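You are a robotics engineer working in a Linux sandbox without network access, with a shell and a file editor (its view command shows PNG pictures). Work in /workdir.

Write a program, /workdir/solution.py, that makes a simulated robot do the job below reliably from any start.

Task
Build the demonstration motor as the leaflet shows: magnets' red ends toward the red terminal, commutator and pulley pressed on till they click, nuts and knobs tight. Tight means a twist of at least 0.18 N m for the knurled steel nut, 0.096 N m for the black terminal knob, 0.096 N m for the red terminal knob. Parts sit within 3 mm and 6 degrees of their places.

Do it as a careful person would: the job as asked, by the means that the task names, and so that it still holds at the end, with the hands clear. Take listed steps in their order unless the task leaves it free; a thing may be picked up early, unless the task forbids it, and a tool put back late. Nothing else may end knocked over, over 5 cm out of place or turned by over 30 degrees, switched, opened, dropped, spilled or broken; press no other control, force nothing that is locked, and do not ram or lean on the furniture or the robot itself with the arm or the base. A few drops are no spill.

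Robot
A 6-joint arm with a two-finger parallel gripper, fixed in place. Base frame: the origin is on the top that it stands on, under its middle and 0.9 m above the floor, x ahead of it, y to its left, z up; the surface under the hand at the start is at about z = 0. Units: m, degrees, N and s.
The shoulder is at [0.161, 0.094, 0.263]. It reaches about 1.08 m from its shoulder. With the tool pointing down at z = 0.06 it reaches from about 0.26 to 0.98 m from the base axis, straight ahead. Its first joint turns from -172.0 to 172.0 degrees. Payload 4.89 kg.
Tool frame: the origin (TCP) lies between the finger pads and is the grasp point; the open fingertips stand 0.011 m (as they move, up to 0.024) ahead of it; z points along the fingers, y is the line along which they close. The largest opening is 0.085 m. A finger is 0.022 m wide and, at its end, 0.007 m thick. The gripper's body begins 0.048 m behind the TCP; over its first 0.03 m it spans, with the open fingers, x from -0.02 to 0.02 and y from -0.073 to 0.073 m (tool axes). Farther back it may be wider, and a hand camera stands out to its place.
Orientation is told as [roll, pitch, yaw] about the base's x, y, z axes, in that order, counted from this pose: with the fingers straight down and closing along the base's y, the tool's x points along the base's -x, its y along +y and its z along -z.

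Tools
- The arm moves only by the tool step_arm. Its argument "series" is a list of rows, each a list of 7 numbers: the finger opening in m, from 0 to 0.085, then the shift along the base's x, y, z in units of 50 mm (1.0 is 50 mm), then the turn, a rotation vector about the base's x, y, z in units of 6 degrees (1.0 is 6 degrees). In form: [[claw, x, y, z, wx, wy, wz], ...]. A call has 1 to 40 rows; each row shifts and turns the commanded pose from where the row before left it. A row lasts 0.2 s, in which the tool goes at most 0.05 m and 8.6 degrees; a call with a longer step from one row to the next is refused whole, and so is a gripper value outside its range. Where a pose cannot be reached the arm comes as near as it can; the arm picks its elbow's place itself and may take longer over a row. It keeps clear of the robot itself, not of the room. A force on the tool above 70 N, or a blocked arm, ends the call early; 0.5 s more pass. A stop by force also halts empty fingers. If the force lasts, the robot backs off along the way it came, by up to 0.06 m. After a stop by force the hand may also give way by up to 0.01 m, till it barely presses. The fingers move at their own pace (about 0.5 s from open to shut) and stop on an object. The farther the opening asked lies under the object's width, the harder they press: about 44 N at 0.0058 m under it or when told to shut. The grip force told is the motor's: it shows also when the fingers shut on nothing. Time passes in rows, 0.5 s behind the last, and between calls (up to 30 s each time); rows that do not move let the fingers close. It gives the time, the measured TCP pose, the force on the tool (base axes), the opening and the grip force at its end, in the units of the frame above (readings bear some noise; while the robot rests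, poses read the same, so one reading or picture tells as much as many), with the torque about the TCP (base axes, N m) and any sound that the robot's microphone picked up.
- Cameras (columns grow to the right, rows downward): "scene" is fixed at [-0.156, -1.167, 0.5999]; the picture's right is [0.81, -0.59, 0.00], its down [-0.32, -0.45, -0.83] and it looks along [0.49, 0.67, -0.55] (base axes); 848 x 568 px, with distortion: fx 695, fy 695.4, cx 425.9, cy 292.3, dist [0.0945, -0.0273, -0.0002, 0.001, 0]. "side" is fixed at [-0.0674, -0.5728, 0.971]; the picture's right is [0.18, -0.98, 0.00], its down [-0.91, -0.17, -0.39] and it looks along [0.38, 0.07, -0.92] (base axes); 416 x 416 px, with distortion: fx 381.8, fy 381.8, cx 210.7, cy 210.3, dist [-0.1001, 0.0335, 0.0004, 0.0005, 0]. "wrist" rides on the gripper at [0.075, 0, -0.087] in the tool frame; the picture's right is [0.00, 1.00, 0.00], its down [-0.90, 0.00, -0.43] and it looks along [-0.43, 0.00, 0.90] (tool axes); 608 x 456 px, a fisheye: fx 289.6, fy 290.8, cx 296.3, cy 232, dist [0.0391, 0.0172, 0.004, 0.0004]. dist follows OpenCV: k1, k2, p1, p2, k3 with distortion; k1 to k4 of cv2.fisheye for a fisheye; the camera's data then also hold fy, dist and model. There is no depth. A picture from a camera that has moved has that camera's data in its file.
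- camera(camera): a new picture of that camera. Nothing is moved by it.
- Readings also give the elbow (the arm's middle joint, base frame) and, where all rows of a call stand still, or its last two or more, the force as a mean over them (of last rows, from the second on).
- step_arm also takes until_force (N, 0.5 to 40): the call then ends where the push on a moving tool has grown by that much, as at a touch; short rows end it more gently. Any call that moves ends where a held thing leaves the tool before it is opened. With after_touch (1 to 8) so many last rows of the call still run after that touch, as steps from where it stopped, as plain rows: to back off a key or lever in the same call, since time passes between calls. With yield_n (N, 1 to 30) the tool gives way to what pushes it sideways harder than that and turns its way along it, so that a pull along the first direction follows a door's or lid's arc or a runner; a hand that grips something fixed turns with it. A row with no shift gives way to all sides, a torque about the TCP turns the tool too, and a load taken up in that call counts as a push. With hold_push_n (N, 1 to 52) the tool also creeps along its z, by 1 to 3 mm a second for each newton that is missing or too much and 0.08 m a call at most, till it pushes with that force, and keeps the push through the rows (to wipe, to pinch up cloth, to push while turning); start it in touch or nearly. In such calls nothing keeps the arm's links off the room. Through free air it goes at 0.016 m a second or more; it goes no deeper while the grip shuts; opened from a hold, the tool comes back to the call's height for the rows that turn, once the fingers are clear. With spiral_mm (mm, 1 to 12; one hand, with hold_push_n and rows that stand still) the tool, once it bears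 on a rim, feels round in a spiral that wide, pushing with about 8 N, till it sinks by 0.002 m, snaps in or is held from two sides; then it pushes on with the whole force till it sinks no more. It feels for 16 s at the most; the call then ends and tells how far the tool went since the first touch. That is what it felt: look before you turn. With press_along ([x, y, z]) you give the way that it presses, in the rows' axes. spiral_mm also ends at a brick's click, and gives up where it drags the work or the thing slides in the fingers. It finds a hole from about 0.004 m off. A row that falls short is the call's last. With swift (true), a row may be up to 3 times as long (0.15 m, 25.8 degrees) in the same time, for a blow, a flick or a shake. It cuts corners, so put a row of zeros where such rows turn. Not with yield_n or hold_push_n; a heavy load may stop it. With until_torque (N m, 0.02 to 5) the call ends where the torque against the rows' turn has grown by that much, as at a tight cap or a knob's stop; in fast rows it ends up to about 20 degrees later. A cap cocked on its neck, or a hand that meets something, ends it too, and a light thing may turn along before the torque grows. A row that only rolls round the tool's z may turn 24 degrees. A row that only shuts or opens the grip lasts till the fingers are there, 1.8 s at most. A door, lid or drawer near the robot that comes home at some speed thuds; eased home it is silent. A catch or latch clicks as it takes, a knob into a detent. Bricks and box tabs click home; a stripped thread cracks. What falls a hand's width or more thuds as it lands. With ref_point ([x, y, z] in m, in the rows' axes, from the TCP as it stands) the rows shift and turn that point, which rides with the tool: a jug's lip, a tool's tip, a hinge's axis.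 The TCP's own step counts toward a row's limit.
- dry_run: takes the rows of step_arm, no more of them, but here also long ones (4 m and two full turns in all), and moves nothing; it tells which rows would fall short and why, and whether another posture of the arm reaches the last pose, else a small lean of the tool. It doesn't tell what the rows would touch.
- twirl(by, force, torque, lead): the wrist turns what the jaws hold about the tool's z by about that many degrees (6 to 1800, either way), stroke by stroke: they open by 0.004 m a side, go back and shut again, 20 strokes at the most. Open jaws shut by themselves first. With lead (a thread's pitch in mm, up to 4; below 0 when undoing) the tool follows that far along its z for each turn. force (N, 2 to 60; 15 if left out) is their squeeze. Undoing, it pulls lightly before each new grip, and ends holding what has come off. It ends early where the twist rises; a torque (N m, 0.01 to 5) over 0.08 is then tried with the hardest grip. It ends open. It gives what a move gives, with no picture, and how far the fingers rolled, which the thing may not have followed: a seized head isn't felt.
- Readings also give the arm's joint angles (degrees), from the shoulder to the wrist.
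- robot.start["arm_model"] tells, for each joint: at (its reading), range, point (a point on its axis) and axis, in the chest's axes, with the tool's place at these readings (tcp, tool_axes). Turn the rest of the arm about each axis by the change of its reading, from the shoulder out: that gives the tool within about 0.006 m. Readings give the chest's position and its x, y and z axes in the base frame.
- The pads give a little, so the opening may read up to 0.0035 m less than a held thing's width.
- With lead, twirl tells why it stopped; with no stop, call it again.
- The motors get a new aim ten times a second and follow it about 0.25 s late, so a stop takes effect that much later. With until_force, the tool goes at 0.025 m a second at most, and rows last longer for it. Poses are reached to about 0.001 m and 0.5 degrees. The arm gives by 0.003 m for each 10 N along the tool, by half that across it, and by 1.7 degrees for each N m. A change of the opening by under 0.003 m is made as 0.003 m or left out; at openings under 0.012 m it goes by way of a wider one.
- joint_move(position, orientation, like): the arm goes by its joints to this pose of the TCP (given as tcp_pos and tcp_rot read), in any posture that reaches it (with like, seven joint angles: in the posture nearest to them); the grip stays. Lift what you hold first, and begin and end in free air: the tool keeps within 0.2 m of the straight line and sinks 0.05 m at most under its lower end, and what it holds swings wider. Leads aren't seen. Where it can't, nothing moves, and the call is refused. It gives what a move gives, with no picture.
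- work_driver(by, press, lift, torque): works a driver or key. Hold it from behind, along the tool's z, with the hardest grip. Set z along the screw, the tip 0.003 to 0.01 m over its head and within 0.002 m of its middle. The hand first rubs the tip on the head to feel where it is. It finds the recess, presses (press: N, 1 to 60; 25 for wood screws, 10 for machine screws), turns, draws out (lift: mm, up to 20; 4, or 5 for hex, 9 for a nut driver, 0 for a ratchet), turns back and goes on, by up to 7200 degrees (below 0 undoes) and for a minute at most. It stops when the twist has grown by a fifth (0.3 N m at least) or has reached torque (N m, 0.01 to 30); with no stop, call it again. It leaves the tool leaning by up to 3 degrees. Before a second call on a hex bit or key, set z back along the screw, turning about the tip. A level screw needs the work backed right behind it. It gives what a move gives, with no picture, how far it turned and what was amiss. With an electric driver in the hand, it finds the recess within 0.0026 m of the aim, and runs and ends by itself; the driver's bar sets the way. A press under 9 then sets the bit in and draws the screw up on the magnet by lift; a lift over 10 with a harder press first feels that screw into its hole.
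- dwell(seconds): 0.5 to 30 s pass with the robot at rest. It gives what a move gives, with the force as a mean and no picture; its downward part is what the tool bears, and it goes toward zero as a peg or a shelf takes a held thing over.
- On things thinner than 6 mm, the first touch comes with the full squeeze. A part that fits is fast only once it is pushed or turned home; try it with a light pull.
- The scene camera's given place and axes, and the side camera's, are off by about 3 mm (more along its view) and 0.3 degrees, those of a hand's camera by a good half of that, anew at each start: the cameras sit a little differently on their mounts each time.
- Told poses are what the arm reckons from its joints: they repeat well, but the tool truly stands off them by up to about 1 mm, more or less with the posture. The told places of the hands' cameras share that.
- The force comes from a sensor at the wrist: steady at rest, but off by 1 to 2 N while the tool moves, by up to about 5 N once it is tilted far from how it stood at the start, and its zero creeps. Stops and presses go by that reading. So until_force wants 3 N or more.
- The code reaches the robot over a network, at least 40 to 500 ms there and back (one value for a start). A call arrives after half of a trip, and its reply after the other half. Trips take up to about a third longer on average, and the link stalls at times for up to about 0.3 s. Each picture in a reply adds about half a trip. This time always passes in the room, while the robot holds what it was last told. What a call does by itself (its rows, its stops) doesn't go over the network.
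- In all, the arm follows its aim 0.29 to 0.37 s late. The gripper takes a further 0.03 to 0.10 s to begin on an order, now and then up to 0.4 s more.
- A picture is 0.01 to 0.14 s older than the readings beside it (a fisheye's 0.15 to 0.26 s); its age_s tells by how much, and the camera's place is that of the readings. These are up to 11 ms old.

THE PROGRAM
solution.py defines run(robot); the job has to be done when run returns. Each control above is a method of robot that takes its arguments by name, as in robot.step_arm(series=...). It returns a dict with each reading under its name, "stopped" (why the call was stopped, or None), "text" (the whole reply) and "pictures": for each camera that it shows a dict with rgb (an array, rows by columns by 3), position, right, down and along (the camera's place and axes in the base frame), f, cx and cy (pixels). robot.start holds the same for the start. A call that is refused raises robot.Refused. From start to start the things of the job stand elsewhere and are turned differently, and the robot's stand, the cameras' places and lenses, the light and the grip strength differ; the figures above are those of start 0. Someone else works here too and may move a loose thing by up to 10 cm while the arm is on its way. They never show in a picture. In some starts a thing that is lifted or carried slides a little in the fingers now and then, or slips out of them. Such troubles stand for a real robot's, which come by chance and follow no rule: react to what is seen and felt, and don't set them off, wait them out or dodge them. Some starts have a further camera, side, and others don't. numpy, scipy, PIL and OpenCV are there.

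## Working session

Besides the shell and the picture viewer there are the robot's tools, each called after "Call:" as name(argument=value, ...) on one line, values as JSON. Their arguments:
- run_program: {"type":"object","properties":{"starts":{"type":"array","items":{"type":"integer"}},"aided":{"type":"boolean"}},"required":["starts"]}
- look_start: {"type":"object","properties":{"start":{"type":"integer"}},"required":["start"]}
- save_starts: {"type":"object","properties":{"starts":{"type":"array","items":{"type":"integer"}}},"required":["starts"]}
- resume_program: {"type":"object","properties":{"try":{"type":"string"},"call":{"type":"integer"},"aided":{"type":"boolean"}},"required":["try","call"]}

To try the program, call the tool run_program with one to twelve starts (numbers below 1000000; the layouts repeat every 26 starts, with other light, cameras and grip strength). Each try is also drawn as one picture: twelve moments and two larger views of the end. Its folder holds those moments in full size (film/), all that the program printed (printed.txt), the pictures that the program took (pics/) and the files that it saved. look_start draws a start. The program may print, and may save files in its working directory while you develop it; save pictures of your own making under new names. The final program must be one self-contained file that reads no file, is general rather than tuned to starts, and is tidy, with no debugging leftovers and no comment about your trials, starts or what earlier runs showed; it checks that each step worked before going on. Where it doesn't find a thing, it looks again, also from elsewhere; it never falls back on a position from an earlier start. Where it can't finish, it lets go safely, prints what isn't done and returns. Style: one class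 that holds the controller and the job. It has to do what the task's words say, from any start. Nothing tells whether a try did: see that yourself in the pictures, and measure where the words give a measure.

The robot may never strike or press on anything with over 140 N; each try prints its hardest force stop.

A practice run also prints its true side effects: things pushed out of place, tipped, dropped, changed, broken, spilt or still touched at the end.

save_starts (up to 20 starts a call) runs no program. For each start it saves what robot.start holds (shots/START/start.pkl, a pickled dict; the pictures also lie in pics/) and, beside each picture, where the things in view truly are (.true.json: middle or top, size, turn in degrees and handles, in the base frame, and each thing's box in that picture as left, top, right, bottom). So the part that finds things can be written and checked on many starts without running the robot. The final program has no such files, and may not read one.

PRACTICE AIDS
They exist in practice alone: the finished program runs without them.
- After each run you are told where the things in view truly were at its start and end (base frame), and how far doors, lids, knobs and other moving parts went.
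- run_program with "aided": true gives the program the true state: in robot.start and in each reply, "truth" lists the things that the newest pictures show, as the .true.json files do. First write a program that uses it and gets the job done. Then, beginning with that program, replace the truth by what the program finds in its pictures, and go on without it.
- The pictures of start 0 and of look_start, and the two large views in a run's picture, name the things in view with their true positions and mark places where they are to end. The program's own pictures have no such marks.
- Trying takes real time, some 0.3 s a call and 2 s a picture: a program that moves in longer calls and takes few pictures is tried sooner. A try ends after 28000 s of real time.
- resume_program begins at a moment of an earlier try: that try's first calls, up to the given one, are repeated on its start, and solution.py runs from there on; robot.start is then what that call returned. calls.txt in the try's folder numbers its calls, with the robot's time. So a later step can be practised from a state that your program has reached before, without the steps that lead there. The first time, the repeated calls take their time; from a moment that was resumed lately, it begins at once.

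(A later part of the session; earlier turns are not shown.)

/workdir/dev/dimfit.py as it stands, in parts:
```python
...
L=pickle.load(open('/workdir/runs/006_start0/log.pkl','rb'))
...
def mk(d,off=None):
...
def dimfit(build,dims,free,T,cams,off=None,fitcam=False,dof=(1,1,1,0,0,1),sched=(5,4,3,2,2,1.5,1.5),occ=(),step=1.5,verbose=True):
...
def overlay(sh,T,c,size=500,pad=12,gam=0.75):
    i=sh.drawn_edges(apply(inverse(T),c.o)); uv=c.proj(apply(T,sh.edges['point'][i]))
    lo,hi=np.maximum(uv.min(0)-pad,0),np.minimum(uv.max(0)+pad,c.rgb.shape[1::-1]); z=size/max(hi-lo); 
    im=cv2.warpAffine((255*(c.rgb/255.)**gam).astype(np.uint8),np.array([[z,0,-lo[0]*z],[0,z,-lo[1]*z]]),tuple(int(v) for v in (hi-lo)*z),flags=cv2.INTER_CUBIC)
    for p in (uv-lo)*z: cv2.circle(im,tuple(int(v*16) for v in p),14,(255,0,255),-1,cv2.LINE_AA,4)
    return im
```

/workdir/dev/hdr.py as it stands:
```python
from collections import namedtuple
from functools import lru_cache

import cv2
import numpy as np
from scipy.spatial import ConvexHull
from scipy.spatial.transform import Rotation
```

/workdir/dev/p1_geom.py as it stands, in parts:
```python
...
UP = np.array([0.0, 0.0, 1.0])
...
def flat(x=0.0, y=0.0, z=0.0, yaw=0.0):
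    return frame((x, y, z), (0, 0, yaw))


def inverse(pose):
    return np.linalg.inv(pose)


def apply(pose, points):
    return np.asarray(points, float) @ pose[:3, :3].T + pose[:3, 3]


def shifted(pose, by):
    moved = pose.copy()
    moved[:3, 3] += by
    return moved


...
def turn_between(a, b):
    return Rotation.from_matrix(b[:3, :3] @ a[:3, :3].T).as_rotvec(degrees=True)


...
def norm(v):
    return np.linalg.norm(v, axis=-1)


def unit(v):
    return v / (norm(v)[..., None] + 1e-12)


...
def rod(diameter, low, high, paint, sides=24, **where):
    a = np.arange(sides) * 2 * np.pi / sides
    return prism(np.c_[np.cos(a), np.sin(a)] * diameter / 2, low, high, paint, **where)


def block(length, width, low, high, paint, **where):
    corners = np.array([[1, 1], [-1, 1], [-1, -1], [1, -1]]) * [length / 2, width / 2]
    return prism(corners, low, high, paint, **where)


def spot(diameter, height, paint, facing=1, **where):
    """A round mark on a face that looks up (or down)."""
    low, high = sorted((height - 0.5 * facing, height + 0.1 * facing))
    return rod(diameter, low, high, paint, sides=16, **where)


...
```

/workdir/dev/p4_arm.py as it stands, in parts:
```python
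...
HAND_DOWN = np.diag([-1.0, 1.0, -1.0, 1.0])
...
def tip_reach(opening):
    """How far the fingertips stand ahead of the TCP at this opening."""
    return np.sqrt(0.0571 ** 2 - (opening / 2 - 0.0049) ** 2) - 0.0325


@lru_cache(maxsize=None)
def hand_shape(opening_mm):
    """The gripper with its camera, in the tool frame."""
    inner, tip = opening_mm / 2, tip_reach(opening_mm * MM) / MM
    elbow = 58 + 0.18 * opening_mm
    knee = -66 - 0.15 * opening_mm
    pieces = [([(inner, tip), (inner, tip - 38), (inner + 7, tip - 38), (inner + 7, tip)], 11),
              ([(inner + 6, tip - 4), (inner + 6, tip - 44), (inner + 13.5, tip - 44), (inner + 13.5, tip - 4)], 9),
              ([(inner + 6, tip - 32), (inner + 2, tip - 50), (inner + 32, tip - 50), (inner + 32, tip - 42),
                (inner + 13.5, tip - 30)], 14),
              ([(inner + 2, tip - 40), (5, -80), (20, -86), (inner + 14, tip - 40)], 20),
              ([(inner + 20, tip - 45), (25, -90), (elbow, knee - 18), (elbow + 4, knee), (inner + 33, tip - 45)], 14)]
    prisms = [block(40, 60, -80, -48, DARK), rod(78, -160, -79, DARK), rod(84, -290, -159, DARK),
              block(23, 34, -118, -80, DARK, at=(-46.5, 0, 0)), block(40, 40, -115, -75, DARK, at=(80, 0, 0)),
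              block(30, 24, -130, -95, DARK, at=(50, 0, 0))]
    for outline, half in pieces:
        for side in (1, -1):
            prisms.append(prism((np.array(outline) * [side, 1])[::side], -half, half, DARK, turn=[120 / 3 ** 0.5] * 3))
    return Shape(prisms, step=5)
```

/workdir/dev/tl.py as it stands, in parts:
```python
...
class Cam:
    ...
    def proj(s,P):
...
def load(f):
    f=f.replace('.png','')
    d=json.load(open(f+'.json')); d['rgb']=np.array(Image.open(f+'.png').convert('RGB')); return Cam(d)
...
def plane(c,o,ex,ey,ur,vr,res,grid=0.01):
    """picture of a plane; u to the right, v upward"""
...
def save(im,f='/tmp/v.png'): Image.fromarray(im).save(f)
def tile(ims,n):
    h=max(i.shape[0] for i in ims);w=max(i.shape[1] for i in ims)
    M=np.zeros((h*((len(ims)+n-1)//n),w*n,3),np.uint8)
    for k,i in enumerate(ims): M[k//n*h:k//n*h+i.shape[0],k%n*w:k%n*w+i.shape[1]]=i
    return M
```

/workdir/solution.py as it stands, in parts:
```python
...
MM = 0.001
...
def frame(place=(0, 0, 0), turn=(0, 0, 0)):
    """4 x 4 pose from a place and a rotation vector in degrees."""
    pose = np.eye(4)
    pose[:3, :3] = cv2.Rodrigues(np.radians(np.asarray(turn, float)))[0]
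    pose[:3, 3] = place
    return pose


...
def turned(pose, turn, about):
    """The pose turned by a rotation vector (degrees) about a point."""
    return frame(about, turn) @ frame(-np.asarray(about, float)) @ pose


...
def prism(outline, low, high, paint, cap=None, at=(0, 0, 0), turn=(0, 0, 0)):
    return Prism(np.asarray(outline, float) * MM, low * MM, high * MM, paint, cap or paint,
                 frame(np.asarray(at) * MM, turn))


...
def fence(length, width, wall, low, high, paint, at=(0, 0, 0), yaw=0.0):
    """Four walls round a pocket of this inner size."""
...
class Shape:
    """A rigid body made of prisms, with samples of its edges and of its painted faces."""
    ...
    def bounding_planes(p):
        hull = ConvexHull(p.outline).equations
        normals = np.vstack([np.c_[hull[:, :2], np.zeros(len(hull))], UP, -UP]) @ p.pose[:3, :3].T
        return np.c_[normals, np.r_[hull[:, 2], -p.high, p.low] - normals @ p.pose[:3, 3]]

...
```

View /tmp/v.png

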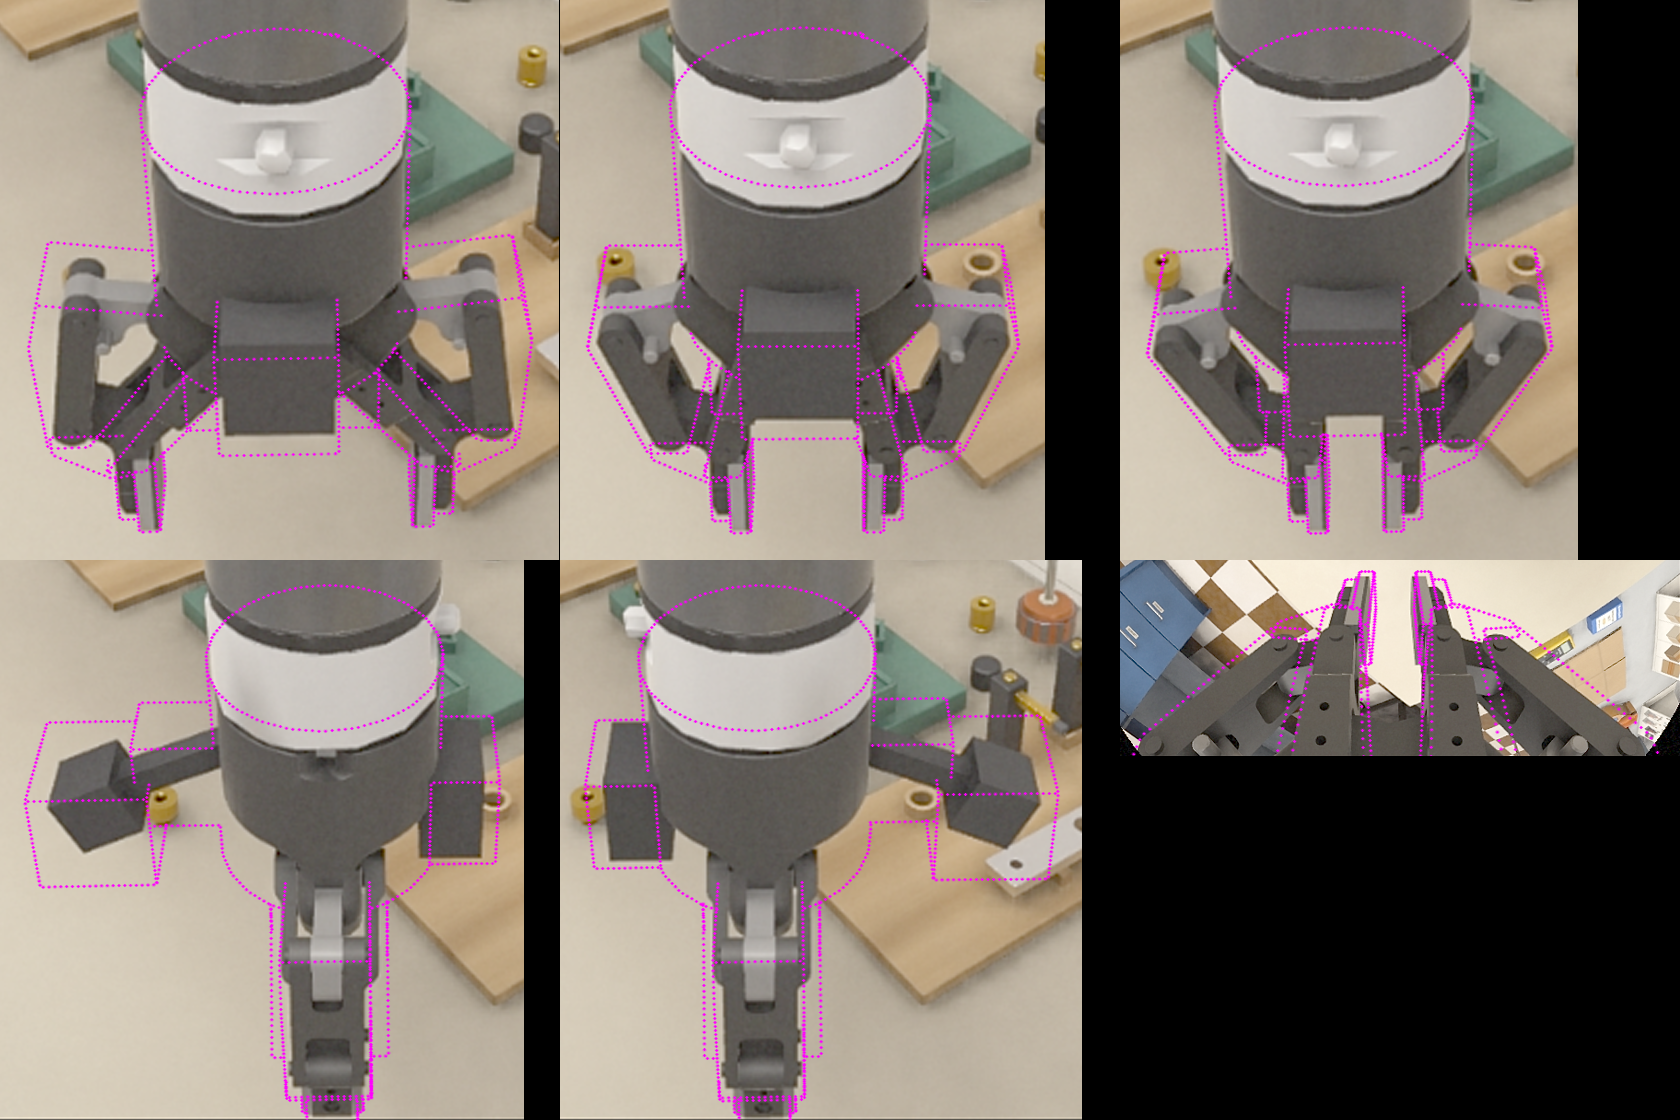

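```bash
cd /workdir/dev; cat > fitobs2.py <<'E'
from dimfit import *
_,TB,off=pickle.load(open('base.pkl','rb')); TB[2,3]=0
import glob
W={f[-13:-10]:mk(load(f[:-4]).d,off) for f in sorted(glob.glob('/workdir/runs/004_start0/pics/*_wrist.png'))}
W.update({n:mk(L[n],off) for n in L if L[n]['model']=='fisheye' and not n.startswith('open')})
def best(p,n=1,maxel=90):
    o=[]
    for k,c in W.items():
        u=c.proj(np.array(p)); d=norm(c.o-p); el=np.degrees(np.arcsin(unit(c.o-p)[2]))
        if 60<u[0]<540 and 40<u[1]<420 and c.mask[int(u[1]),int(u[0])] and el<maxel: o.append((d,k))
    return [W[k] for d,k in sorted(o)[:n]]
if __name__=='__main__':
  def g(im): return (255*(im/255.)**0.7).astype(np.uint8)
  a=plane(W['tray0'],TB[:3,3]+[0,0,0.009],TB[:3,0],TB[:3,1],(0.13,0.30),(-0.12,0.19),0.0004,0.01)
  c=best(apply(TB,[-0.22,0.05,0.009]))[0]; b=plane(c,TB[:3,3]+[0,0,0.009],TB[:3,0],TB[:3,1],(-0.47,-0.12),(-0.12,0.19),0.0004,0.02)
  ims=[]
  for c in best([0.038,-0.37,0.01],3):
    e=unit(np.cross(UP,c.o-[0.038,-0.37,0.01])); ims.append(g(plane(c,[0.038,-0.37,0],e,UP,(-0.03,0.03),(-0.02,0.04),0.0002,0.005)))
  save(np.hstack([g(a),g(b),tile(ims,1)[:775]]))
E
python fitobs2.py
```

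```text
(no output)
```

View /tmp/v.png

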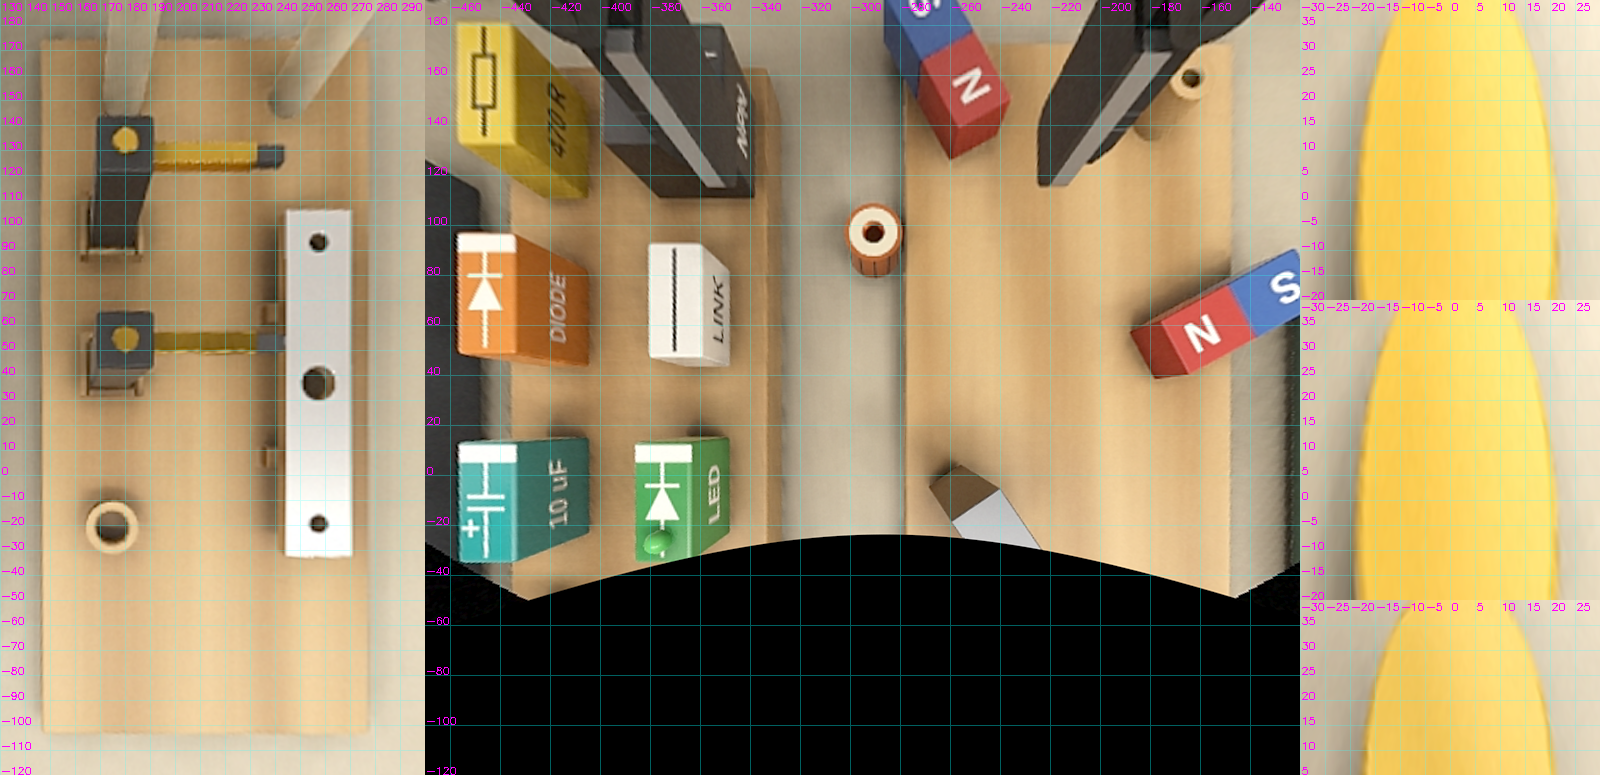

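```bash
cd /workdir/dev; cat > fitobs3.py <<'E'
from fitobs2 import *
def t2(d): return [block(d['w'],d['l'],0,9,'a'),rod(d['rd'],8,d['rh'],'a',at=(d['rx'],d['ry'],0)),spot(d['ri'],d['rh'],'a',at=(d['rx'],d['ry'],0))]+[block(d['s'],d['s'],8,d['sh'],'a',at=(d['sx'],y,0)) for y in (d['y1'],d['y2'])]+[block(d['bl'],d['bw'],8,18,'a',at=(d['bx'],y,0)) for y in (d['b1'],d['b2'])]
def t1(d): return [block(d['w'],d['l'],0,9,'a'),rod(d['rd'],8,d['rh'],'a',at=(d['rx'],d['ry'],0)),spot(d['ri'],d['rh'],'a',at=(d['rx'],d['ry'],0))]
def rack(d): return [block(d['w'],d['l'],0,d['h'],'a')]+[block(d['bw'],d['bl'],d['h']-1,d['bh'],'a',at=(x*d['x'],y*d['y'],0)) for x in(1,-1) for y in (-1.5,-.5,.5,1.5) if (x,y)!=(1,1.5)]
s=pickle.load(open('/workdir/shots/0/start.pkl','rb'))['pictures']; sc=mk(s['scene'])
ims=[]
for b,d,p in ((t2,dict(w=130,l=278,rd=21,rh=15,rx=-37.5,ry=-57,ri=13,s=23,sh=15,sx=-37.5,y1=7.5,y2=61.5,bl=34,bw=9,bx=38.5,b1=-29,b2=29),(.2115,.0355)),(t1,dict(w=130,l=278,rd=16,rh=21,rx=38,ry=107,ri=8),(-.213,.034)),(rack,dict(w=108,l=265,h=14,bw=18,bl=42,bh=40,x=26,y=64),(-.387,.031))):
    T=TB@flat(*p); cams=list(W.values()); cams=[c for c in cams if norm(c.o-T[:3,3])<0.4]
    d,T,_,sh=dimfit(b,d,list(d),T,cams,off,dof=(1,1,0,0,0,1),sched=(8,6,4,3,2,2),step=3); print(apply(inverse(TB),T[:3,3]))
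    ims+=[overlay(sh,T,best(T[:3,3],1,70)[0],450)]
for S in (35,39,45,49):
    V=pickle.load(open('/workdir/runs/008_start%d/log.pkl'%S,'rb'))['views']; o=[]
    for d in V:
        im=d['rgb'].astype(float); m=((im[...,0]>3*im[...,2])&(im[...,1]>.55*im[...,0])&(im[...,0]>70)).astype(np.uint8)
        n,_,st,ce=cv2.connectedComponentsWithStats(m)
        if n>1: k=st[1:,4].argmax()+1; o.append((st[k,4],d['rgb'],ce[k]))
    o.sort(key=lambda a:-a[0])
    ims.append(tile([cv2.resize(cv2.getRectSubPix(im,(75,75),tuple(c)),(225,225),interpolation=cv2.INTER_CUBIC) for _,im,c in o[:4]],2))
save(tile(ims,4))
E
python fitobs3.py
```

```text
rms 0.44 pos [ 315.39 -736.46    0.  ] yaw -90.23 tilt 0.00 off [ 0.96 -0.95  2.24] [-0.202  0.198  0.197] 
   w=131.23(0.02) l=278.97(0.04) rd=12.43(0.13) rh=17.07(0.04) rx=-37.56(0.04) ry=-54.52(0.04) ri=13.16(0.06) s=21.41(0.04) sh=19.68(0.05) sx=-37.85(0.04) y1=7.54(0.05) y2=63.08(0.05) bl=32.17(0.09) bw=7.48(0.08) bx=38.15(0.05) b1=-27.71(0.06) b2=28.04(0.06)
[0.21168696 0.03495082 0.        ]
rms 0.43 pos [ 316.14 -313.04    0.  ] yaw -90.09 tilt 0.00 off [ 0.96 -0.95  2.24] [-0.202  0.198  0.197] 
   w=131.28(0.02) l=278.60(0.03) rd=11.32(0.07) rh=26.36(0.08) rx=34.24(0.06) ry=106.16(0.06) ri=2.69(0.20)
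[-0.21172868  0.03427171  0.        ]
rms 0.46 pos [ 311.85 -142.01    0.  ] yaw -90.15 tilt 0.00 off [ 0.96 -0.95  2.24] [-0.202  0.198  0.197] 
   w=105.26(0.11) l=249.83(0.09) h=18.47(0.07) bw=11.32(0.06) bl=35.91(0.05) bh=42.19(0.07) x=26.68(0.03) y=62.20(0.03)
[-0.38274875  0.02940289  0.        ]
```

View /tmp/v.png

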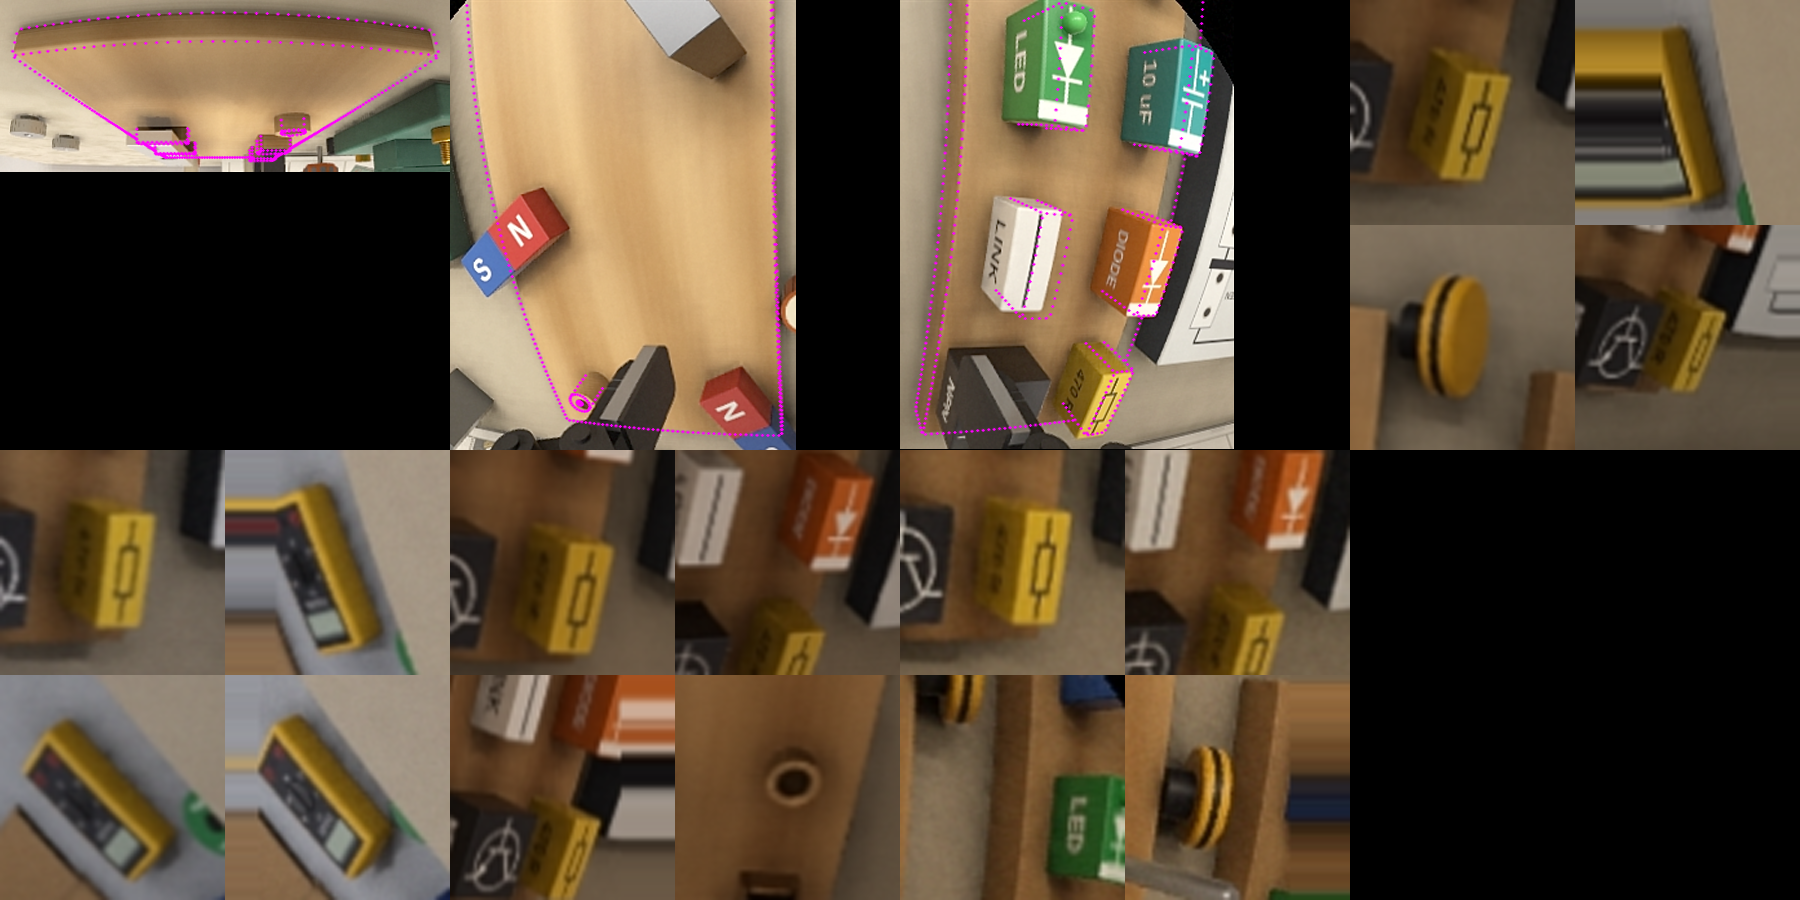

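```bash
cd /workdir/dev
cat > p2_models.py <<'E'


# ---------------------------------------------------------------- the kit and the bench (mm)

TABLE, WOOD, PAPER, GREEN, BRASS, YELLOW, COPPER, RED, BLUE, IRON, STEEL, WHITE, CREAM, DARK, ANY = range(15)

PLATE = 21.0
BRUSH_ANGLE = 50.0
BRUSH_PLACES = [side * 58 * np.array([np.cos(np.radians(BRUSH_ANGLE)), np.sin(np.radians(BRUSH_ANGLE))])
                for side in (1, -1)]


def base_prisms():
    """The base: x runs toward the red terminal, y away from the terminals."""
    prisms = [block(228, 134.5, PLATE - 16, PLATE, GREEN), rod(26.1, PLATE - 1, PLATE + 6, GREEN),
              spot(21.2, PLATE + 6, GREEN)]
    for side, brush_place in zip((1, -1), BRUSH_PLACES):
        prisms += fence(17.85, 39.65, 2, PLATE - 1, PLATE + 6, GREEN, at=(side * 29, 0, 0))
        prisms += fence(56.7, 25.75, 2, PLATE - 1, PLATE + 21.7, GREEN, at=(side * 74, 0, 0))
        prisms += fence(19.7, 19.7, 2, PLATE - 1, PLATE + 10, GREEN, at=(*brush_place, 0), yaw=BRUSH_ANGLE)
        prisms += [block(57.7, 26.7, PLATE - 1, PLATE + 15, GREEN, at=(side * 74, 0, 0)),
                   rod(5.8, PLATE - 1, PLATE + 101, STEEL, sides=12, at=(0, side * 52, 0)),
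                   rod(13.4, PLATE - 1, PLATE + 8, BRASS, at=(side * 96, -48, 0)),
                   rod(4.1, PLATE, PLATE + 19.7, BRASS, sides=12, at=(side * 96, -48, 0)),
                   block(14, 14, PLATE - 1, PLATE + 0.1, RED if side > 0 else DARK, at=(side * 76, -54, 0))]
    return prisms


def shoe_prisms():
    hollow = [(-8 + 4 * (1 - (y / 13) ** 2), y) for y in np.linspace(13, -13, 7)]
    return [prism([(8, -18), (8, 18), (-8, 18)] + hollow + [(-8, -18)], 0, 46, IRON)]


BASE = Shape(base_prisms(), step=3)
LEAFLET = Shape([block(424, 3, 0, 297, ANY, at=(0, 1.5, 0), turn=(-29, 0, 0))], step=10)
BOARDS = [
    Shape([block(131, 279, 0, 9, WOOD), rod(16, 8, 25, WOOD, at=(36, 106, 0)), spot(8, 25, DARK, at=(36, 106, 0))], 4),
    Shape([block(131, 279, 0, 9, WOOD), rod(20, 8, 17, WOOD, at=(-37.6, -55, 0)), spot(13, 17, DARK, at=(-37.6, -55, 0))]
          + [block(22, 22, 8, 19, WOOD, at=(-37.8, y, 0)) for y in (7.5, 62.5)]
          + [block(32, 8, 8, 18, WOOD, at=(38, y, 0)) for y in (-28, 28)], 4),
    Shape([block(105, 250, 0, 18, WOOD), block(34, 40, 17, 44, ANY, at=(26, 93, 0))]
          + [block(18, 38, 17, 44, ANY, at=(x, y, 0)) for x in (-26, 26) for y in (-93, -31, 31, 93)][:-1], 4)]

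ALONG_X, ALONG_Y, ALONG_Z = np.eye(3)
HALF_TURNS = {"x": (180, 0, 0), "y": (0, 180, 0), "z": (0, 0, 180)}


class Kind:
    """A sort of part. Its frame has the origin in the middle of its underside and z up as it is fitted.

    pinches: (width, point between the fingers, line along which they close; None for any line round z).
    same: the half turns that leave it looking the same; "round" for any turn about z.
    """

    def __init__(self, name, prisms, pinches, same):
        self.name = name
        self.shape = Shape(prisms)
        self.pinches = [(width * MM, np.array(point) * MM, line) for width, point, line in pinches]
        self.round = "round" in same
        self.flips = [np.eye(4)] + [turned(np.eye(4), HALF_TURNS[axis], self.shape.middle)
                                    for axis in same if axis in HALF_TURNS]


def knob_kind(name, paint):
    return Kind(name, [rod(20, 0, 16.3, paint), spot(6, 0, DARK, facing=-1)], [(20, (0, 0, 10), None)], ["round"])


CUP = Kind("bearing cup", [rod(18, 0, 20, BRASS), spot(8.4, 20, DARK)], [(18, (0, 0, 14), None)], ["round"])
SHOE = Kind("pole shoe", shoe_prisms(),
            [(36, (0, 0, z), ALONG_Y) for z in (34, 23, 12)] + [(16, (0, 0, z), ALONG_X) for z in (34, 12)]
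            + [(46, (0, 0, 23), ALONG_Z)], ["x"])
MAGNET = Kind("bar magnet", [block(27.5, 21.6, 0, 16, paint, at=(x, 0, 0)) for x, paint in ((13.75, RED), (-13.75, BLUE))],
              [(21.6, (x, 0, 11), ALONG_Y) for x in (0, -12, 12)] + [(55, (0, 0, 8), ALONG_X), (16, (0, 0, 8), ALONG_Z)],
              ["x"])
ROTOR = Kind("rotor", [rod(6, 0, 118, STEEL, sides=12), rod(40.4, 24.5, 40, COPPER), rod(32.2, 20.5, 44.5, COPPER),
                       rod(12, 40, 47.5, WHITE)], [(6, (0, 0, z), None) for z in (104, 80, 60)] + [(40.4, (0, 0, 32), None)],
             ["round"])
COMMUTATOR = Kind("commutator", [rod(22.2, 0, 16, COPPER), spot(18.6, 16, WHITE), spot(8.6, 16.1, DARK)],
                  [(22.2, (0, 0, 10), None)], ["round"])
BRUSH = Kind("brush holder", [block(16, 16, 0, 67, DARK), block(38.8, 5.8, 57, 62, BRASS, at=(-19.4, 0, 0)),
                              block(8, 6, 56.7, 62.3, IRON, at=(-42, 0, 0)), spot(7, 67.4, BRASS)],
             [(16, (0, 0, z), ALONG_Y) for z in (56, 36)] + [(16, (0, 0, 30), ALONG_X)], [])
PILLAR = Kind("pillar", [rod(16.2, 0, 78, CREAM), spot(7.5, 78, DARK), spot(7.5, 0, DARK, facing=-1)],
              [(16.2, (0, 0, z), None) for z in (66, 39, 12)], ["round", "x"])
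BRIDGE = Kind("bridge", [block(24, 128, 0, 8, STEEL)]
              + [spot(size, z, DARK, facing=1 if z else -1, at=(0, y, 0))
                 for size, y in ((12.5, 0), (7, 52), (7, -52)) for z in (8, 0)],
              [(24, (0, y, 4), ALONG_X) for y in (0, -20, 20)] + [(8, (0, 20, 4), ALONG_Z)], ["x", "y", "z"])
BUSH = Kind("flanged bush", [rod(20, 7, 18, BRASS), rod(12, 0, 7.5, BRASS), spot(8, 18, DARK), spot(6.5, 0, DARK, facing=-1)],
            [(20, (0, 0, 14), None)], ["round"])
NUT = Kind("knurled nut", [rod(26.4, 4, 13, STEEL), rod(14, 0, 4.5, STEEL), spot(7.2, 13, DARK), spot(7.2, 0, DARK, facing=-1)],
           [(26.4, (0, 0, 9), None)], ["round"])
PULLEY = Kind("pulley", [rod(36, 14.5, 18, YELLOW), rod(36, 8, 11.5, YELLOW), rod(33, 9, 17, DARK), rod(17, 0, 9, DARK)],
              [(36, (0, 0, 13), None), (18, (0, 0, 9), ALONG_Z)], ["round"])
RED_KNOB = knob_kind("red knob", RED)
BLACK_KNOB = knob_kind("black knob", DARK)


class Thing:
    """A shape at a pose in the robot's frame."""

    def __init__(self, shape, pose, kind=None):
        self.shape, self.pose, self.kind = shape, pose, kind

    @property
    def middle(self):
        return apply(self.pose, self.shape.middle)
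E
python - <<'E'
s=open('/workdir/dev/p4_arm.py').read()
s=s[:s.index('@lru_cache')]+'''@lru_cache(maxsize=None)
def hand_shape(opening_mm):
    """The gripper with its camera and the last link of the arm, in the tool frame."""
    inner, tip = opening_mm / 2, tip_reach(opening_mm * MM) / MM
    wide, back = 60 + 0.12 * opening_mm, -66 - 0.15 * opening_mm
    finger = [([(inner, tip), (inner, tip - 38), (inner + 7, tip - 38), (inner + 7, tip)], 11),
              ([(inner + 6, tip - 4), (inner + 6, tip - 44), (inner + 13.5, tip - 44), (inner + 13.5, tip - 4)], 9),
              ([(inner + 2, tip - 36), (inner + 2, tip - 50), (inner + 32, tip - 50), (inner + 32, tip - 42),
                (inner + 13.5, tip - 35)], 14),
              ([(inner + 2, tip - 40), (5, -80), (20, -86), (inner + 14, tip - 40)], 20),
              ([(inner + 20, tip - 45), (25, -90), (wide, back - 18), (wide + 2, back), (inner + 33, tip - 45)], 14)]
    prisms = [prism((np.array(outline) * [side, 1])[::side], -half, half, DARK, turn=[120 / 3 ** 0.5] * 3)
              for outline, half in finger for side in (1, -1)]
    prisms += [block(40, 50, -80, -50, DARK), rod(77, -160, -80, DARK), rod(88, -295, -159, DARK),
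               block(21, 34, -118, -82, DARK, at=(-45.5, 0, 0)), block(36, 32, -114, -78, DARK, at=(79, 0, 0)),
               block(30, 20, -128, -98, DARK, at=(50, 0, 0))]
    return Shape(prisms, step=5)


def thinned(points, cell):
    return points[np.unique(np.floor(points / cell).astype(int), axis=0, return_index=True)[1]]


@lru_cache(maxsize=None)
def hand_probes(opening_mm):
    """Points on the fingers and, fewer, on the rest of the hand."""
    shape = hand_shape(opening_mm)
    points = np.vstack([shape.edges["point"], shape.faces["point"]])
    fingers = points[:, 2] > -0.04
    return thinned(points[fingers], 4 * MM), thinned(points[~fingers], 11 * MM)


class Posture:
    """The arm with its elbow up, for one tool pose or many."""

    SHOULDER = np.array([0.06, 0.0, 0.263])
    UPPER, FORE, SIDE, LINK, TOOL = 0.425, 0.392, 0.134, 0.1, 0.242

    def __init__(self, tool):
        x, z = tool[..., :3, 0], tool[..., :3, 2]
        wrist = tool[..., :3, 3] - self.TOOL * z - self.SHOULDER
        radius = np.maximum(norm(wrist[..., :2]), self.SIDE)
        swing = np.arctan2(wrist[..., 1], wrist[..., 0]) - np.arcsin(self.SIDE / radius)
        ahead = np.stack([np.cos(swing), np.sin(swing), 0 * swing], -1)
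        left = np.cross(UP, ahead)
        link = unit(np.cross(z, left))
        end = wrist - self.LINK * link - self.SIDE * left
        span = norm(end)
        cosine = (span ** 2 + self.UPPER ** 2 - self.FORE ** 2) / (2 * span * self.UPPER)
        lift = np.arctan2((end * ahead).sum(-1), end[..., 2]) - np.arccos(np.clip(cosine, -1, 1))
        elbow = self.UPPER * (np.sin(lift)[..., None] * ahead + np.cos(lift)[..., None] * UP)
        self.swing = np.degrees(swing)
        self.roll = np.degrees(np.arctan2((np.cross(x, link) * z).sum(-1), -(x * link).sum(-1)))
        self.spare = self.UPPER + self.FORE - span
        self.possible = ((self.spare > 0.003) & (span > 0.17) & (np.abs(self.roll) < 170) & (radius > 0.2)
                         & (np.abs((z * left).sum(-1)) < 0.9))
        links = [end + k * left for k in (0, 0.07, self.SIDE)] + [end + k * (elbow - end) for k in (0.15, 0.3, 0.5)]
        self.links = np.stack(links + [wrist - self.LINK * link / 2], -2) + self.SHOULDER


# ---------------------------------------------------------------- free space

class Terrain:
    """The height of the things on the bench over a square round a point."""

    MARGINS = (1.5 * MM, 4 * MM, 8 * MM, 14 * MM)

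    def __init__(self, things, centre, half=0.3, cell=MM):
        self.cell, self.corner, self.size = cell, np.asarray(centre[:2]) - half, int(2 * half / cell)
        self.heights = np.zeros((self.size, self.size), np.float32)
        self.grown = {}
        for thing in things:
            for piece in thing.shape.prisms:
                self.add(piece, thing.pose)

    def add(self, piece, pose):
        corners = np.vstack([np.c_[piece.outline, np.full(len(piece.outline), z)] for z in (piece.low, piece.high)])
        cells = (apply(pose @ piece.pose, corners)[:, :2] - self.corner) / self.cell
        low, high = (np.clip(bound, 0, self.size).astype(int) for bound in (cells.min(0), cells.max(0) + 2))
        if (high <= low).any():
            return
        x, y = (self.corner[k] + self.cell * np.arange(low[k], high[k]) for k in (0, 1))
        top, bottom = np.full((len(x), len(y)), 1.0), np.full((len(x), len(y)), -1.0)
        for a, b, c, d in Shape.bounding_planes(piece) @ inverse(pose):
            level = -(a * x[:, None] + b * y + d - 0.4 * self.cell * np.hypot(a, b)) / (c if abs(c) > 1e-6 else 1e-6)
            top, bottom = (np.minimum(top, level), bottom) if c > -1e-6 else (top, np.maximum(bottom, level))
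        patch = self.heights[low[0]:high[0], low[1]:high[1]]
        np.maximum(patch, np.where(top >= bottom, top, 0), out=patch, casting="unsafe")

    def under(self, points, margin=0.0):
        """The greatest height within margin of each point."""
        reach = int(round(margin / self.cell))
        if reach not in self.grown:
            disc = cv2.getStructuringElement(cv2.MORPH_ELLIPSE, (2 * reach + 1,) * 2)
            self.grown[reach] = cv2.dilate(self.heights, disc)
        cells = np.clip((points[..., :2] - self.corner) / self.cell + 0.5, 0, self.size - 1).astype(int)
        return self.grown[reach][cells[..., 0], cells[..., 1]]

    def headroom(self, poses, points, margin):
        """For each pose, how far the lowest of the points that ride on it stays above the terrain."""
        placed = points @ poses[:, :3, :3].transpose(0, 2, 1) + poses[:, None, :3, 3]
        return (placed[..., 2] - self.under(placed, margin)).min(1)

    def room(self, tools, openings, best=3):
        """For each tool pose: 0 where the hand would touch something, up to best where it has ample room."""
        grade = np.zeros(len(tools), int)
        alive = np.arange(len(tools))
        for level in range(best):
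            for which, above in enumerate((1.5 * MM, 3 * MM)):
                for opening in openings:
                    probes = hand_probes(round(opening / MM))[which]
                    alive = alive[self.headroom(tools[alive], probes, self.MARGINS[level + which]) > above]
            grade[alive] += 1
        return grade


def lean_of(tools):
    return np.degrees(np.arccos(np.clip(-tools[..., 2, 2], -1, 1)))


Grasps = namedtuple("Grasps", "tool width bite pinch")


@lru_cache(maxsize=None)
def grasps_of(kind):
    """Ways to hold a part, as tool poses in its own frame; bite is how far the tips pass the pinch point."""
    rows = []
    for number, (width, point, line) in enumerate(kind.pinches):
        lines = [line, -line] if line is not None else [flat(yaw=a)[:3, 0] for a in range(0, 360, 10)]
        for y in lines:
            for pitch in np.arange(0, 360, 7.5):
                z = frame(turn=y * pitch)[:3, :3] @ (ALONG_X if abs(y[2]) > 0.5 else -UP)
                for bite in (3 * MM, 5 * MM, 7 * MM, 11 * MM):
                    tool = np.eye(4)
                    tool[:3] = np.c_[np.cross(y, z), y, z, point + z * (bite - tip_reach(width))]
                    rows.append((tool, width, bite, number))
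    return Grasps(*map(np.array, zip(*rows)))
'''
open('/workdir/dev/p4_arm.py','w').write(s)
E
cat > lib.py <<'E'
import sys,time,pickle,os
for _f in ('hdr','p1_geom','p2_models','p3_vision','p4_arm'):
    if os.path.exists('/workdir/dev/%s.py'%_f): exec(compile(open('/workdir/dev/%s.py'%_f).read(),_f+'.py','exec'))
from tl import save,tile,plane,Cam,load
E
python - <<'E'
import sys; sys.path.insert(0,'/workdir/dev')
import time; t=time.time()
from lib import *
print(time.time()-t)
L=pickle.load(open('/workdir/runs/006_start0/log.pkl','rb'))
for k in list(L)[::5]:
    r=L[k]['read']; T=np.eye(4); T[:3,:3]=Rotation.from_euler('xyz',r['tcp_rot'],degrees=True).as_matrix(); T[:3,3]=r['tcp_pos']; T=T@HAND_DOWN
    p=Posture(T); print(r['joint angles'],np.round([p.swing,p.roll,p.spare],3),p.possible)
t=time.time(); print([len(a) for a in hand_probes(30)],time.time()-t)
t=time.time(); g=grasps_of(CUP); print(g.tool.shape,time.time()-t)
t=time.time(); T=Terrain([Thing(BASE,flat(.3,-.5,0,-90)),Thing(LEAFLET,flat(.5,-.5,0,-90))],(.3,-.5)); print(time.time()-t)
t=time.time(); tools=flat(.3,-.5,.021)@g.tool[g.tool[:,2,2]<-.5]; r=T.room(tools,(.018,.024)); print(len(tools),np.bincount(r),time.time()-t)
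E
```

```text
1.5725467205047607
[-79.0, 23.0, 0.0, 107.2, 130.2, 90.0, -79.0] [-78.981 -78.981   0.331] True
[-110.5, 17.3, 0.0, 120.1, 123.3, 56.3, -114.8] [-110.471 -114.878    0.408] True
[-98.8, 34.9, 0.0, 109.6, 144.3, 90.0, -98.7] [-98.761 -98.661   0.345] True
[-99.7, 54.9, 0.0, 37.3, 92.4, 90.1, -65.0] [-9.9698e+01 -6.4998e+01  4.3000e-02] True
[-99.7, 58.0, 0.0, 46.2, 104.0, 90.4, 25.7] [-9.9686e+01  2.5715e+01  6.5000e-02] True
[-99.8, 57.8, 0.0, 46.6, 104.4, 89.9, 25.1] [-9.9809e+01  2.5091e+01  6.6000e-02] True
[-99.4, 76.9, 0.0, 38.8, 102.7, 35.9, -105.7] [-9.93830e+01 -1.05616e+02  4.70000e-02] True
[-70.0, 9.3, 0.0, 145.5, 154.7, 90.1, -70.1] [-70.066 -70.166   0.573] True
[779, 894] 0.1496741771697998
(6912, 4, 4) 0.36486077308654785
0.015244483947753906
2348 [2196   28   44   80] 0.37692713737487793
```

```bash
cd /workdir/dev; cat > exp0.py <<'E'
import pickle
B0=flat(.28115,-.52465,0,-90.19)
def T0(k,*p): return Thing(k.shape,flat(*p),k)
PARTS=dict(cup=T0(CUP,.4185,-.5746,0),shoe1=T0(SHOE,.4508,-.4691,0,133.1),shoe2=T0(SHOE,.2673,-.2727,.009,-56),mag1=T0(MAGNET,.3433,-.3657,.009,118.5),mag2=T0(MAGNET,.4373,-.2610,.009,-151),
 rotor=T0(ROTOR,.4301,-.6240,0),comm=T0(COMMUTATOR,.3761,-.2343,0),br1=T0(BRUSH,.3241,-.6989,.009,90),br2=T0(BRUSH,.3783,-.6989,.009,90),p1=T0(PILLAR,.4313,-.7041,.009),p2=T0(PILLAR,.4312,-.7702,.009),
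 bridge=T0(BRIDGE,.3160,-.7747,.018,-90.16),bush=T0(BUSH,.1041,-.5835,0),nut1=T0(NUT,.2884,-.8758,0),nut2=T0(NUT,.3624,-.885,0),pulley=T0(PULLEY,.0376,-.370,0),black=T0(BLACK_KNOB,.378,-.6238,0),red=T0(RED_KNOB,.49,-.79,0))
FURN=[Thing(BASE,B0),Thing(LEAFLET,B0@flat(0,.208)),Thing(LEAFLET,B0@flat(-.615,.21)),Thing(BOARDS[0],B0@flat(-.2117,.0343)),Thing(BOARDS[1],B0@flat(.2117,.035)),Thing(BOARDS[2],B0@flat(-.383,.029))]
P=PLATE*MM
GOALS=dict(cup=flat(0,0,P),shoe1=flat(.029,0,P),shoe2=flat(-.029,0,P,180),mag1=flat(.074,0,P+.015),mag2=flat(-.074,0,P+.015),rotor=flat(0,0,P+.004),comm=flat(0,0,P+.0515),
 br1=flat(*BRUSH_PLACES[0]*MM,P,50),br2=flat(*BRUSH_PLACES[1]*MM,P,230),p1=flat(0,.052,P),p2=flat(0,-.052,P),bridge=flat(0,0,P+.078),bush=flat(0,0,P+.079),nut1=flat(0,.052,P+.086),nut2=flat(0,-.052,P+.086),pulley=flat(0,0,P+.110),red=flat(.096,-.048,P+.008),black=flat(-.096,-.048,P+.008))
class X:
    def __init__(s,robot,done=()):
        s.robot=robot; s.r=robot.start; s.cmd=s.meas(); s.w=s.r['width']; s.pics={}
        for n in done: PARTS[n].pose=B0@GOALS[n]
    def meas(s):
        T=np.eye(4); T[:3,:3]=Rotation.from_euler('xyz',s.r['tcp_rot'],degrees=True).as_matrix(); T[:3,3]=s.r['tcp_pos']; return T@HAND_DOWN
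    def say(s,tag,ref=None):
        r=s.r; m=s.meas(); known=('time','tcp_','force','torque','width','grasp_f','joint','elbow','chest','mean force')
        extra=[l for l in r['text'].split('\n') if not l.startswith(known)]
        p='' if ref is None else 'part %s'%(apply(inverse(B0),(m@inverse(ref))[:3,3])*1000).round(1)
        print(tag,'t%.0f'%r['time'],'dev',((m-s.cmd)[:3,3]*1000).round(1),turn_between(s.cmd,m).round(1),p,'F',r.get('mean force',r['force']),'w',r['width'],r['grasp_force'],*extra)
    def rows(s,Ts,step=.045,turn=8):
        a=s.cmd; rows=[]
        for T in Ts:
            d=T[:3,3]-a[:3,3]; rv=turn_between(a,T); n=int(max(1,np.ceil(norm(d)/step),np.ceil(norm(rv)/turn))); rows+=[[s.w,*(d/n/.05),*(rv/n/6)]]*n; a=T
        s.cmd=a; return rows
    def still(s,n=1): return [[s.w,0,0,0,0,0,0]]*n
    def send(s,rows,**k):
        for i in range(0,len(rows),40): s.r=s.robot.step_arm(series=rows[i:i+40],**k)
    def go(s,*Ts,step=.045,**k): s.send(s.rows(Ts,step),**k)
    def travel(s,T,h=0.22,step=.045):
        a=s.cmd.copy(); a[2,3]=max(h,a[2,3]); b=T.copy(); b[2,3]=max(h,b[2,3]); pa,pb=Posture(a),Posture(b)
        dy=(pb.swing-pa.swing)-(pb.roll-pa.roll); mids=[]
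        for k in (1/3,2/3): m=turned(a,(0,0,dy*k),a[:3,3]); m[:3,3]=a[:3,3]+(b-a)[:3,3]*k; mids.append(m)
        s.send(s.rows([a],step)+s.rows([*mids,b,T]))
    def grip(s,w): s.w=w; s.send(s.still())
    def pic(s,n,cam='wrist'):
        s.pics[n]=dict(s.robot.camera(camera=cam)['pictures'][cam],tool=s.meas(),width=s.r['width']); pickle.dump(s.pics,open('pics.pkl','wb'))
    def plan(s,n):
        t=PARTS[n]; k=t.kind; g=grasps_of(k); oth=FURN+[v for m,v in PARTS.items() if m!=n]
        i=np.flatnonzero((g.tool[:,2,2]<-.999)&(g.pinch==0)); w=g.width[i[0]]; tools=t.pose@g.tool[i]
        ra=Terrain(oth,t.middle).room(tools,(w,w+.012))*Posture(tools).possible
        if not ra.any():
            i=np.flatnonzero((g.tool[:,2,2]<-.9)&(g.pinch==0)); tools=t.pose@g.tool[i]; ra=Terrain(oth,t.middle).room(tools,(w,w+.012))*Posture(tools).possible
        ter=Terrain(oth,B0[:3,3]); goals=np.array([B0@GOALS[n]@flat(yaw=a) for a in (range(0,360,10) if k.round else (0,180) if k is BRIDGE else (0,))]); best=(-1e9,); memo={}
        for j,a,T in zip(i,ra,tools):
            if not a: continue
            pl=goals@g.tool[j]; rb=ter.room(pl,(w,w+.006))*Posture(pl).possible
            sc=np.where(rb>0,a+rb+g.bite[j]*300-lean_of(T)*.1-abs(Posture(T).roll-Posture(pl).roll)*.002-abs(Posture(pl).roll-Posture(pl).swing)*.001,-1e8); m=sc.argmax()
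            if sc[m]>best[0]: best=(sc[m],T,pl[m],g.tool[j],w,(a,rb[m],g.bite[j],round(lean_of(T))))
        print('==',n,best[5]); return best[1:5]
    def fetch(s,n,above):
        T,G,s.ref,s.wd=s.plan(n); s.w=s.wd+.012; s.G=G
        s.travel(shifted(T,UP*(0.04))); s.pic(n+'_pre'); s.go(T,step=.02); s.grip(0); s.say('grip')
        s.travel(shifted(G,UP*above),step=.02); s.say('hover',s.ref); s.pic(n+'_hand')
    def down(s,below=.004,force=5,**k):
        s.go(shifted(s.G,-UP*below),step=.005,until_force=force,**k); s.say('down',s.ref)
        if s.r['stopped']: s.cmd=s.meas()
    def leave(s,n,up=.06):
        s.grip(s.wd+.008); s.go(shifted(s.cmd,UP*up),step=.02); s.say('left'); s.pic(n+'_done'); PARTS[n].pose=B0@GOALS[n]
E
cat > e1.py <<'E'
def run(robot):
    x=X(robot)
    for n,above in (('cup',.015),('shoe1',.015),('shoe2',.015),('mag1',.015),('mag2',.015)):
        x.fetch(n,above); x.down(.006)
        if n=='cup':
            x.send(x.still(3)); x.say('still',x.ref); x.go(shifted(x.cmd,-UP*.003)); x.say('+3',x.ref); x.send(x.still(3)); x.say('still',x.ref); x.send(x.still(3)); x.say('still',x.ref)
        x.leave(n)
E
cat > mke.sh <<'E'
cd /workdir/dev; cat hdr.py p1_geom.py p2_models.py p4_arm.py exp0.py $1 > ../solution.py
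E
sh mke.sh e1.py
```

```text
(no output)
```

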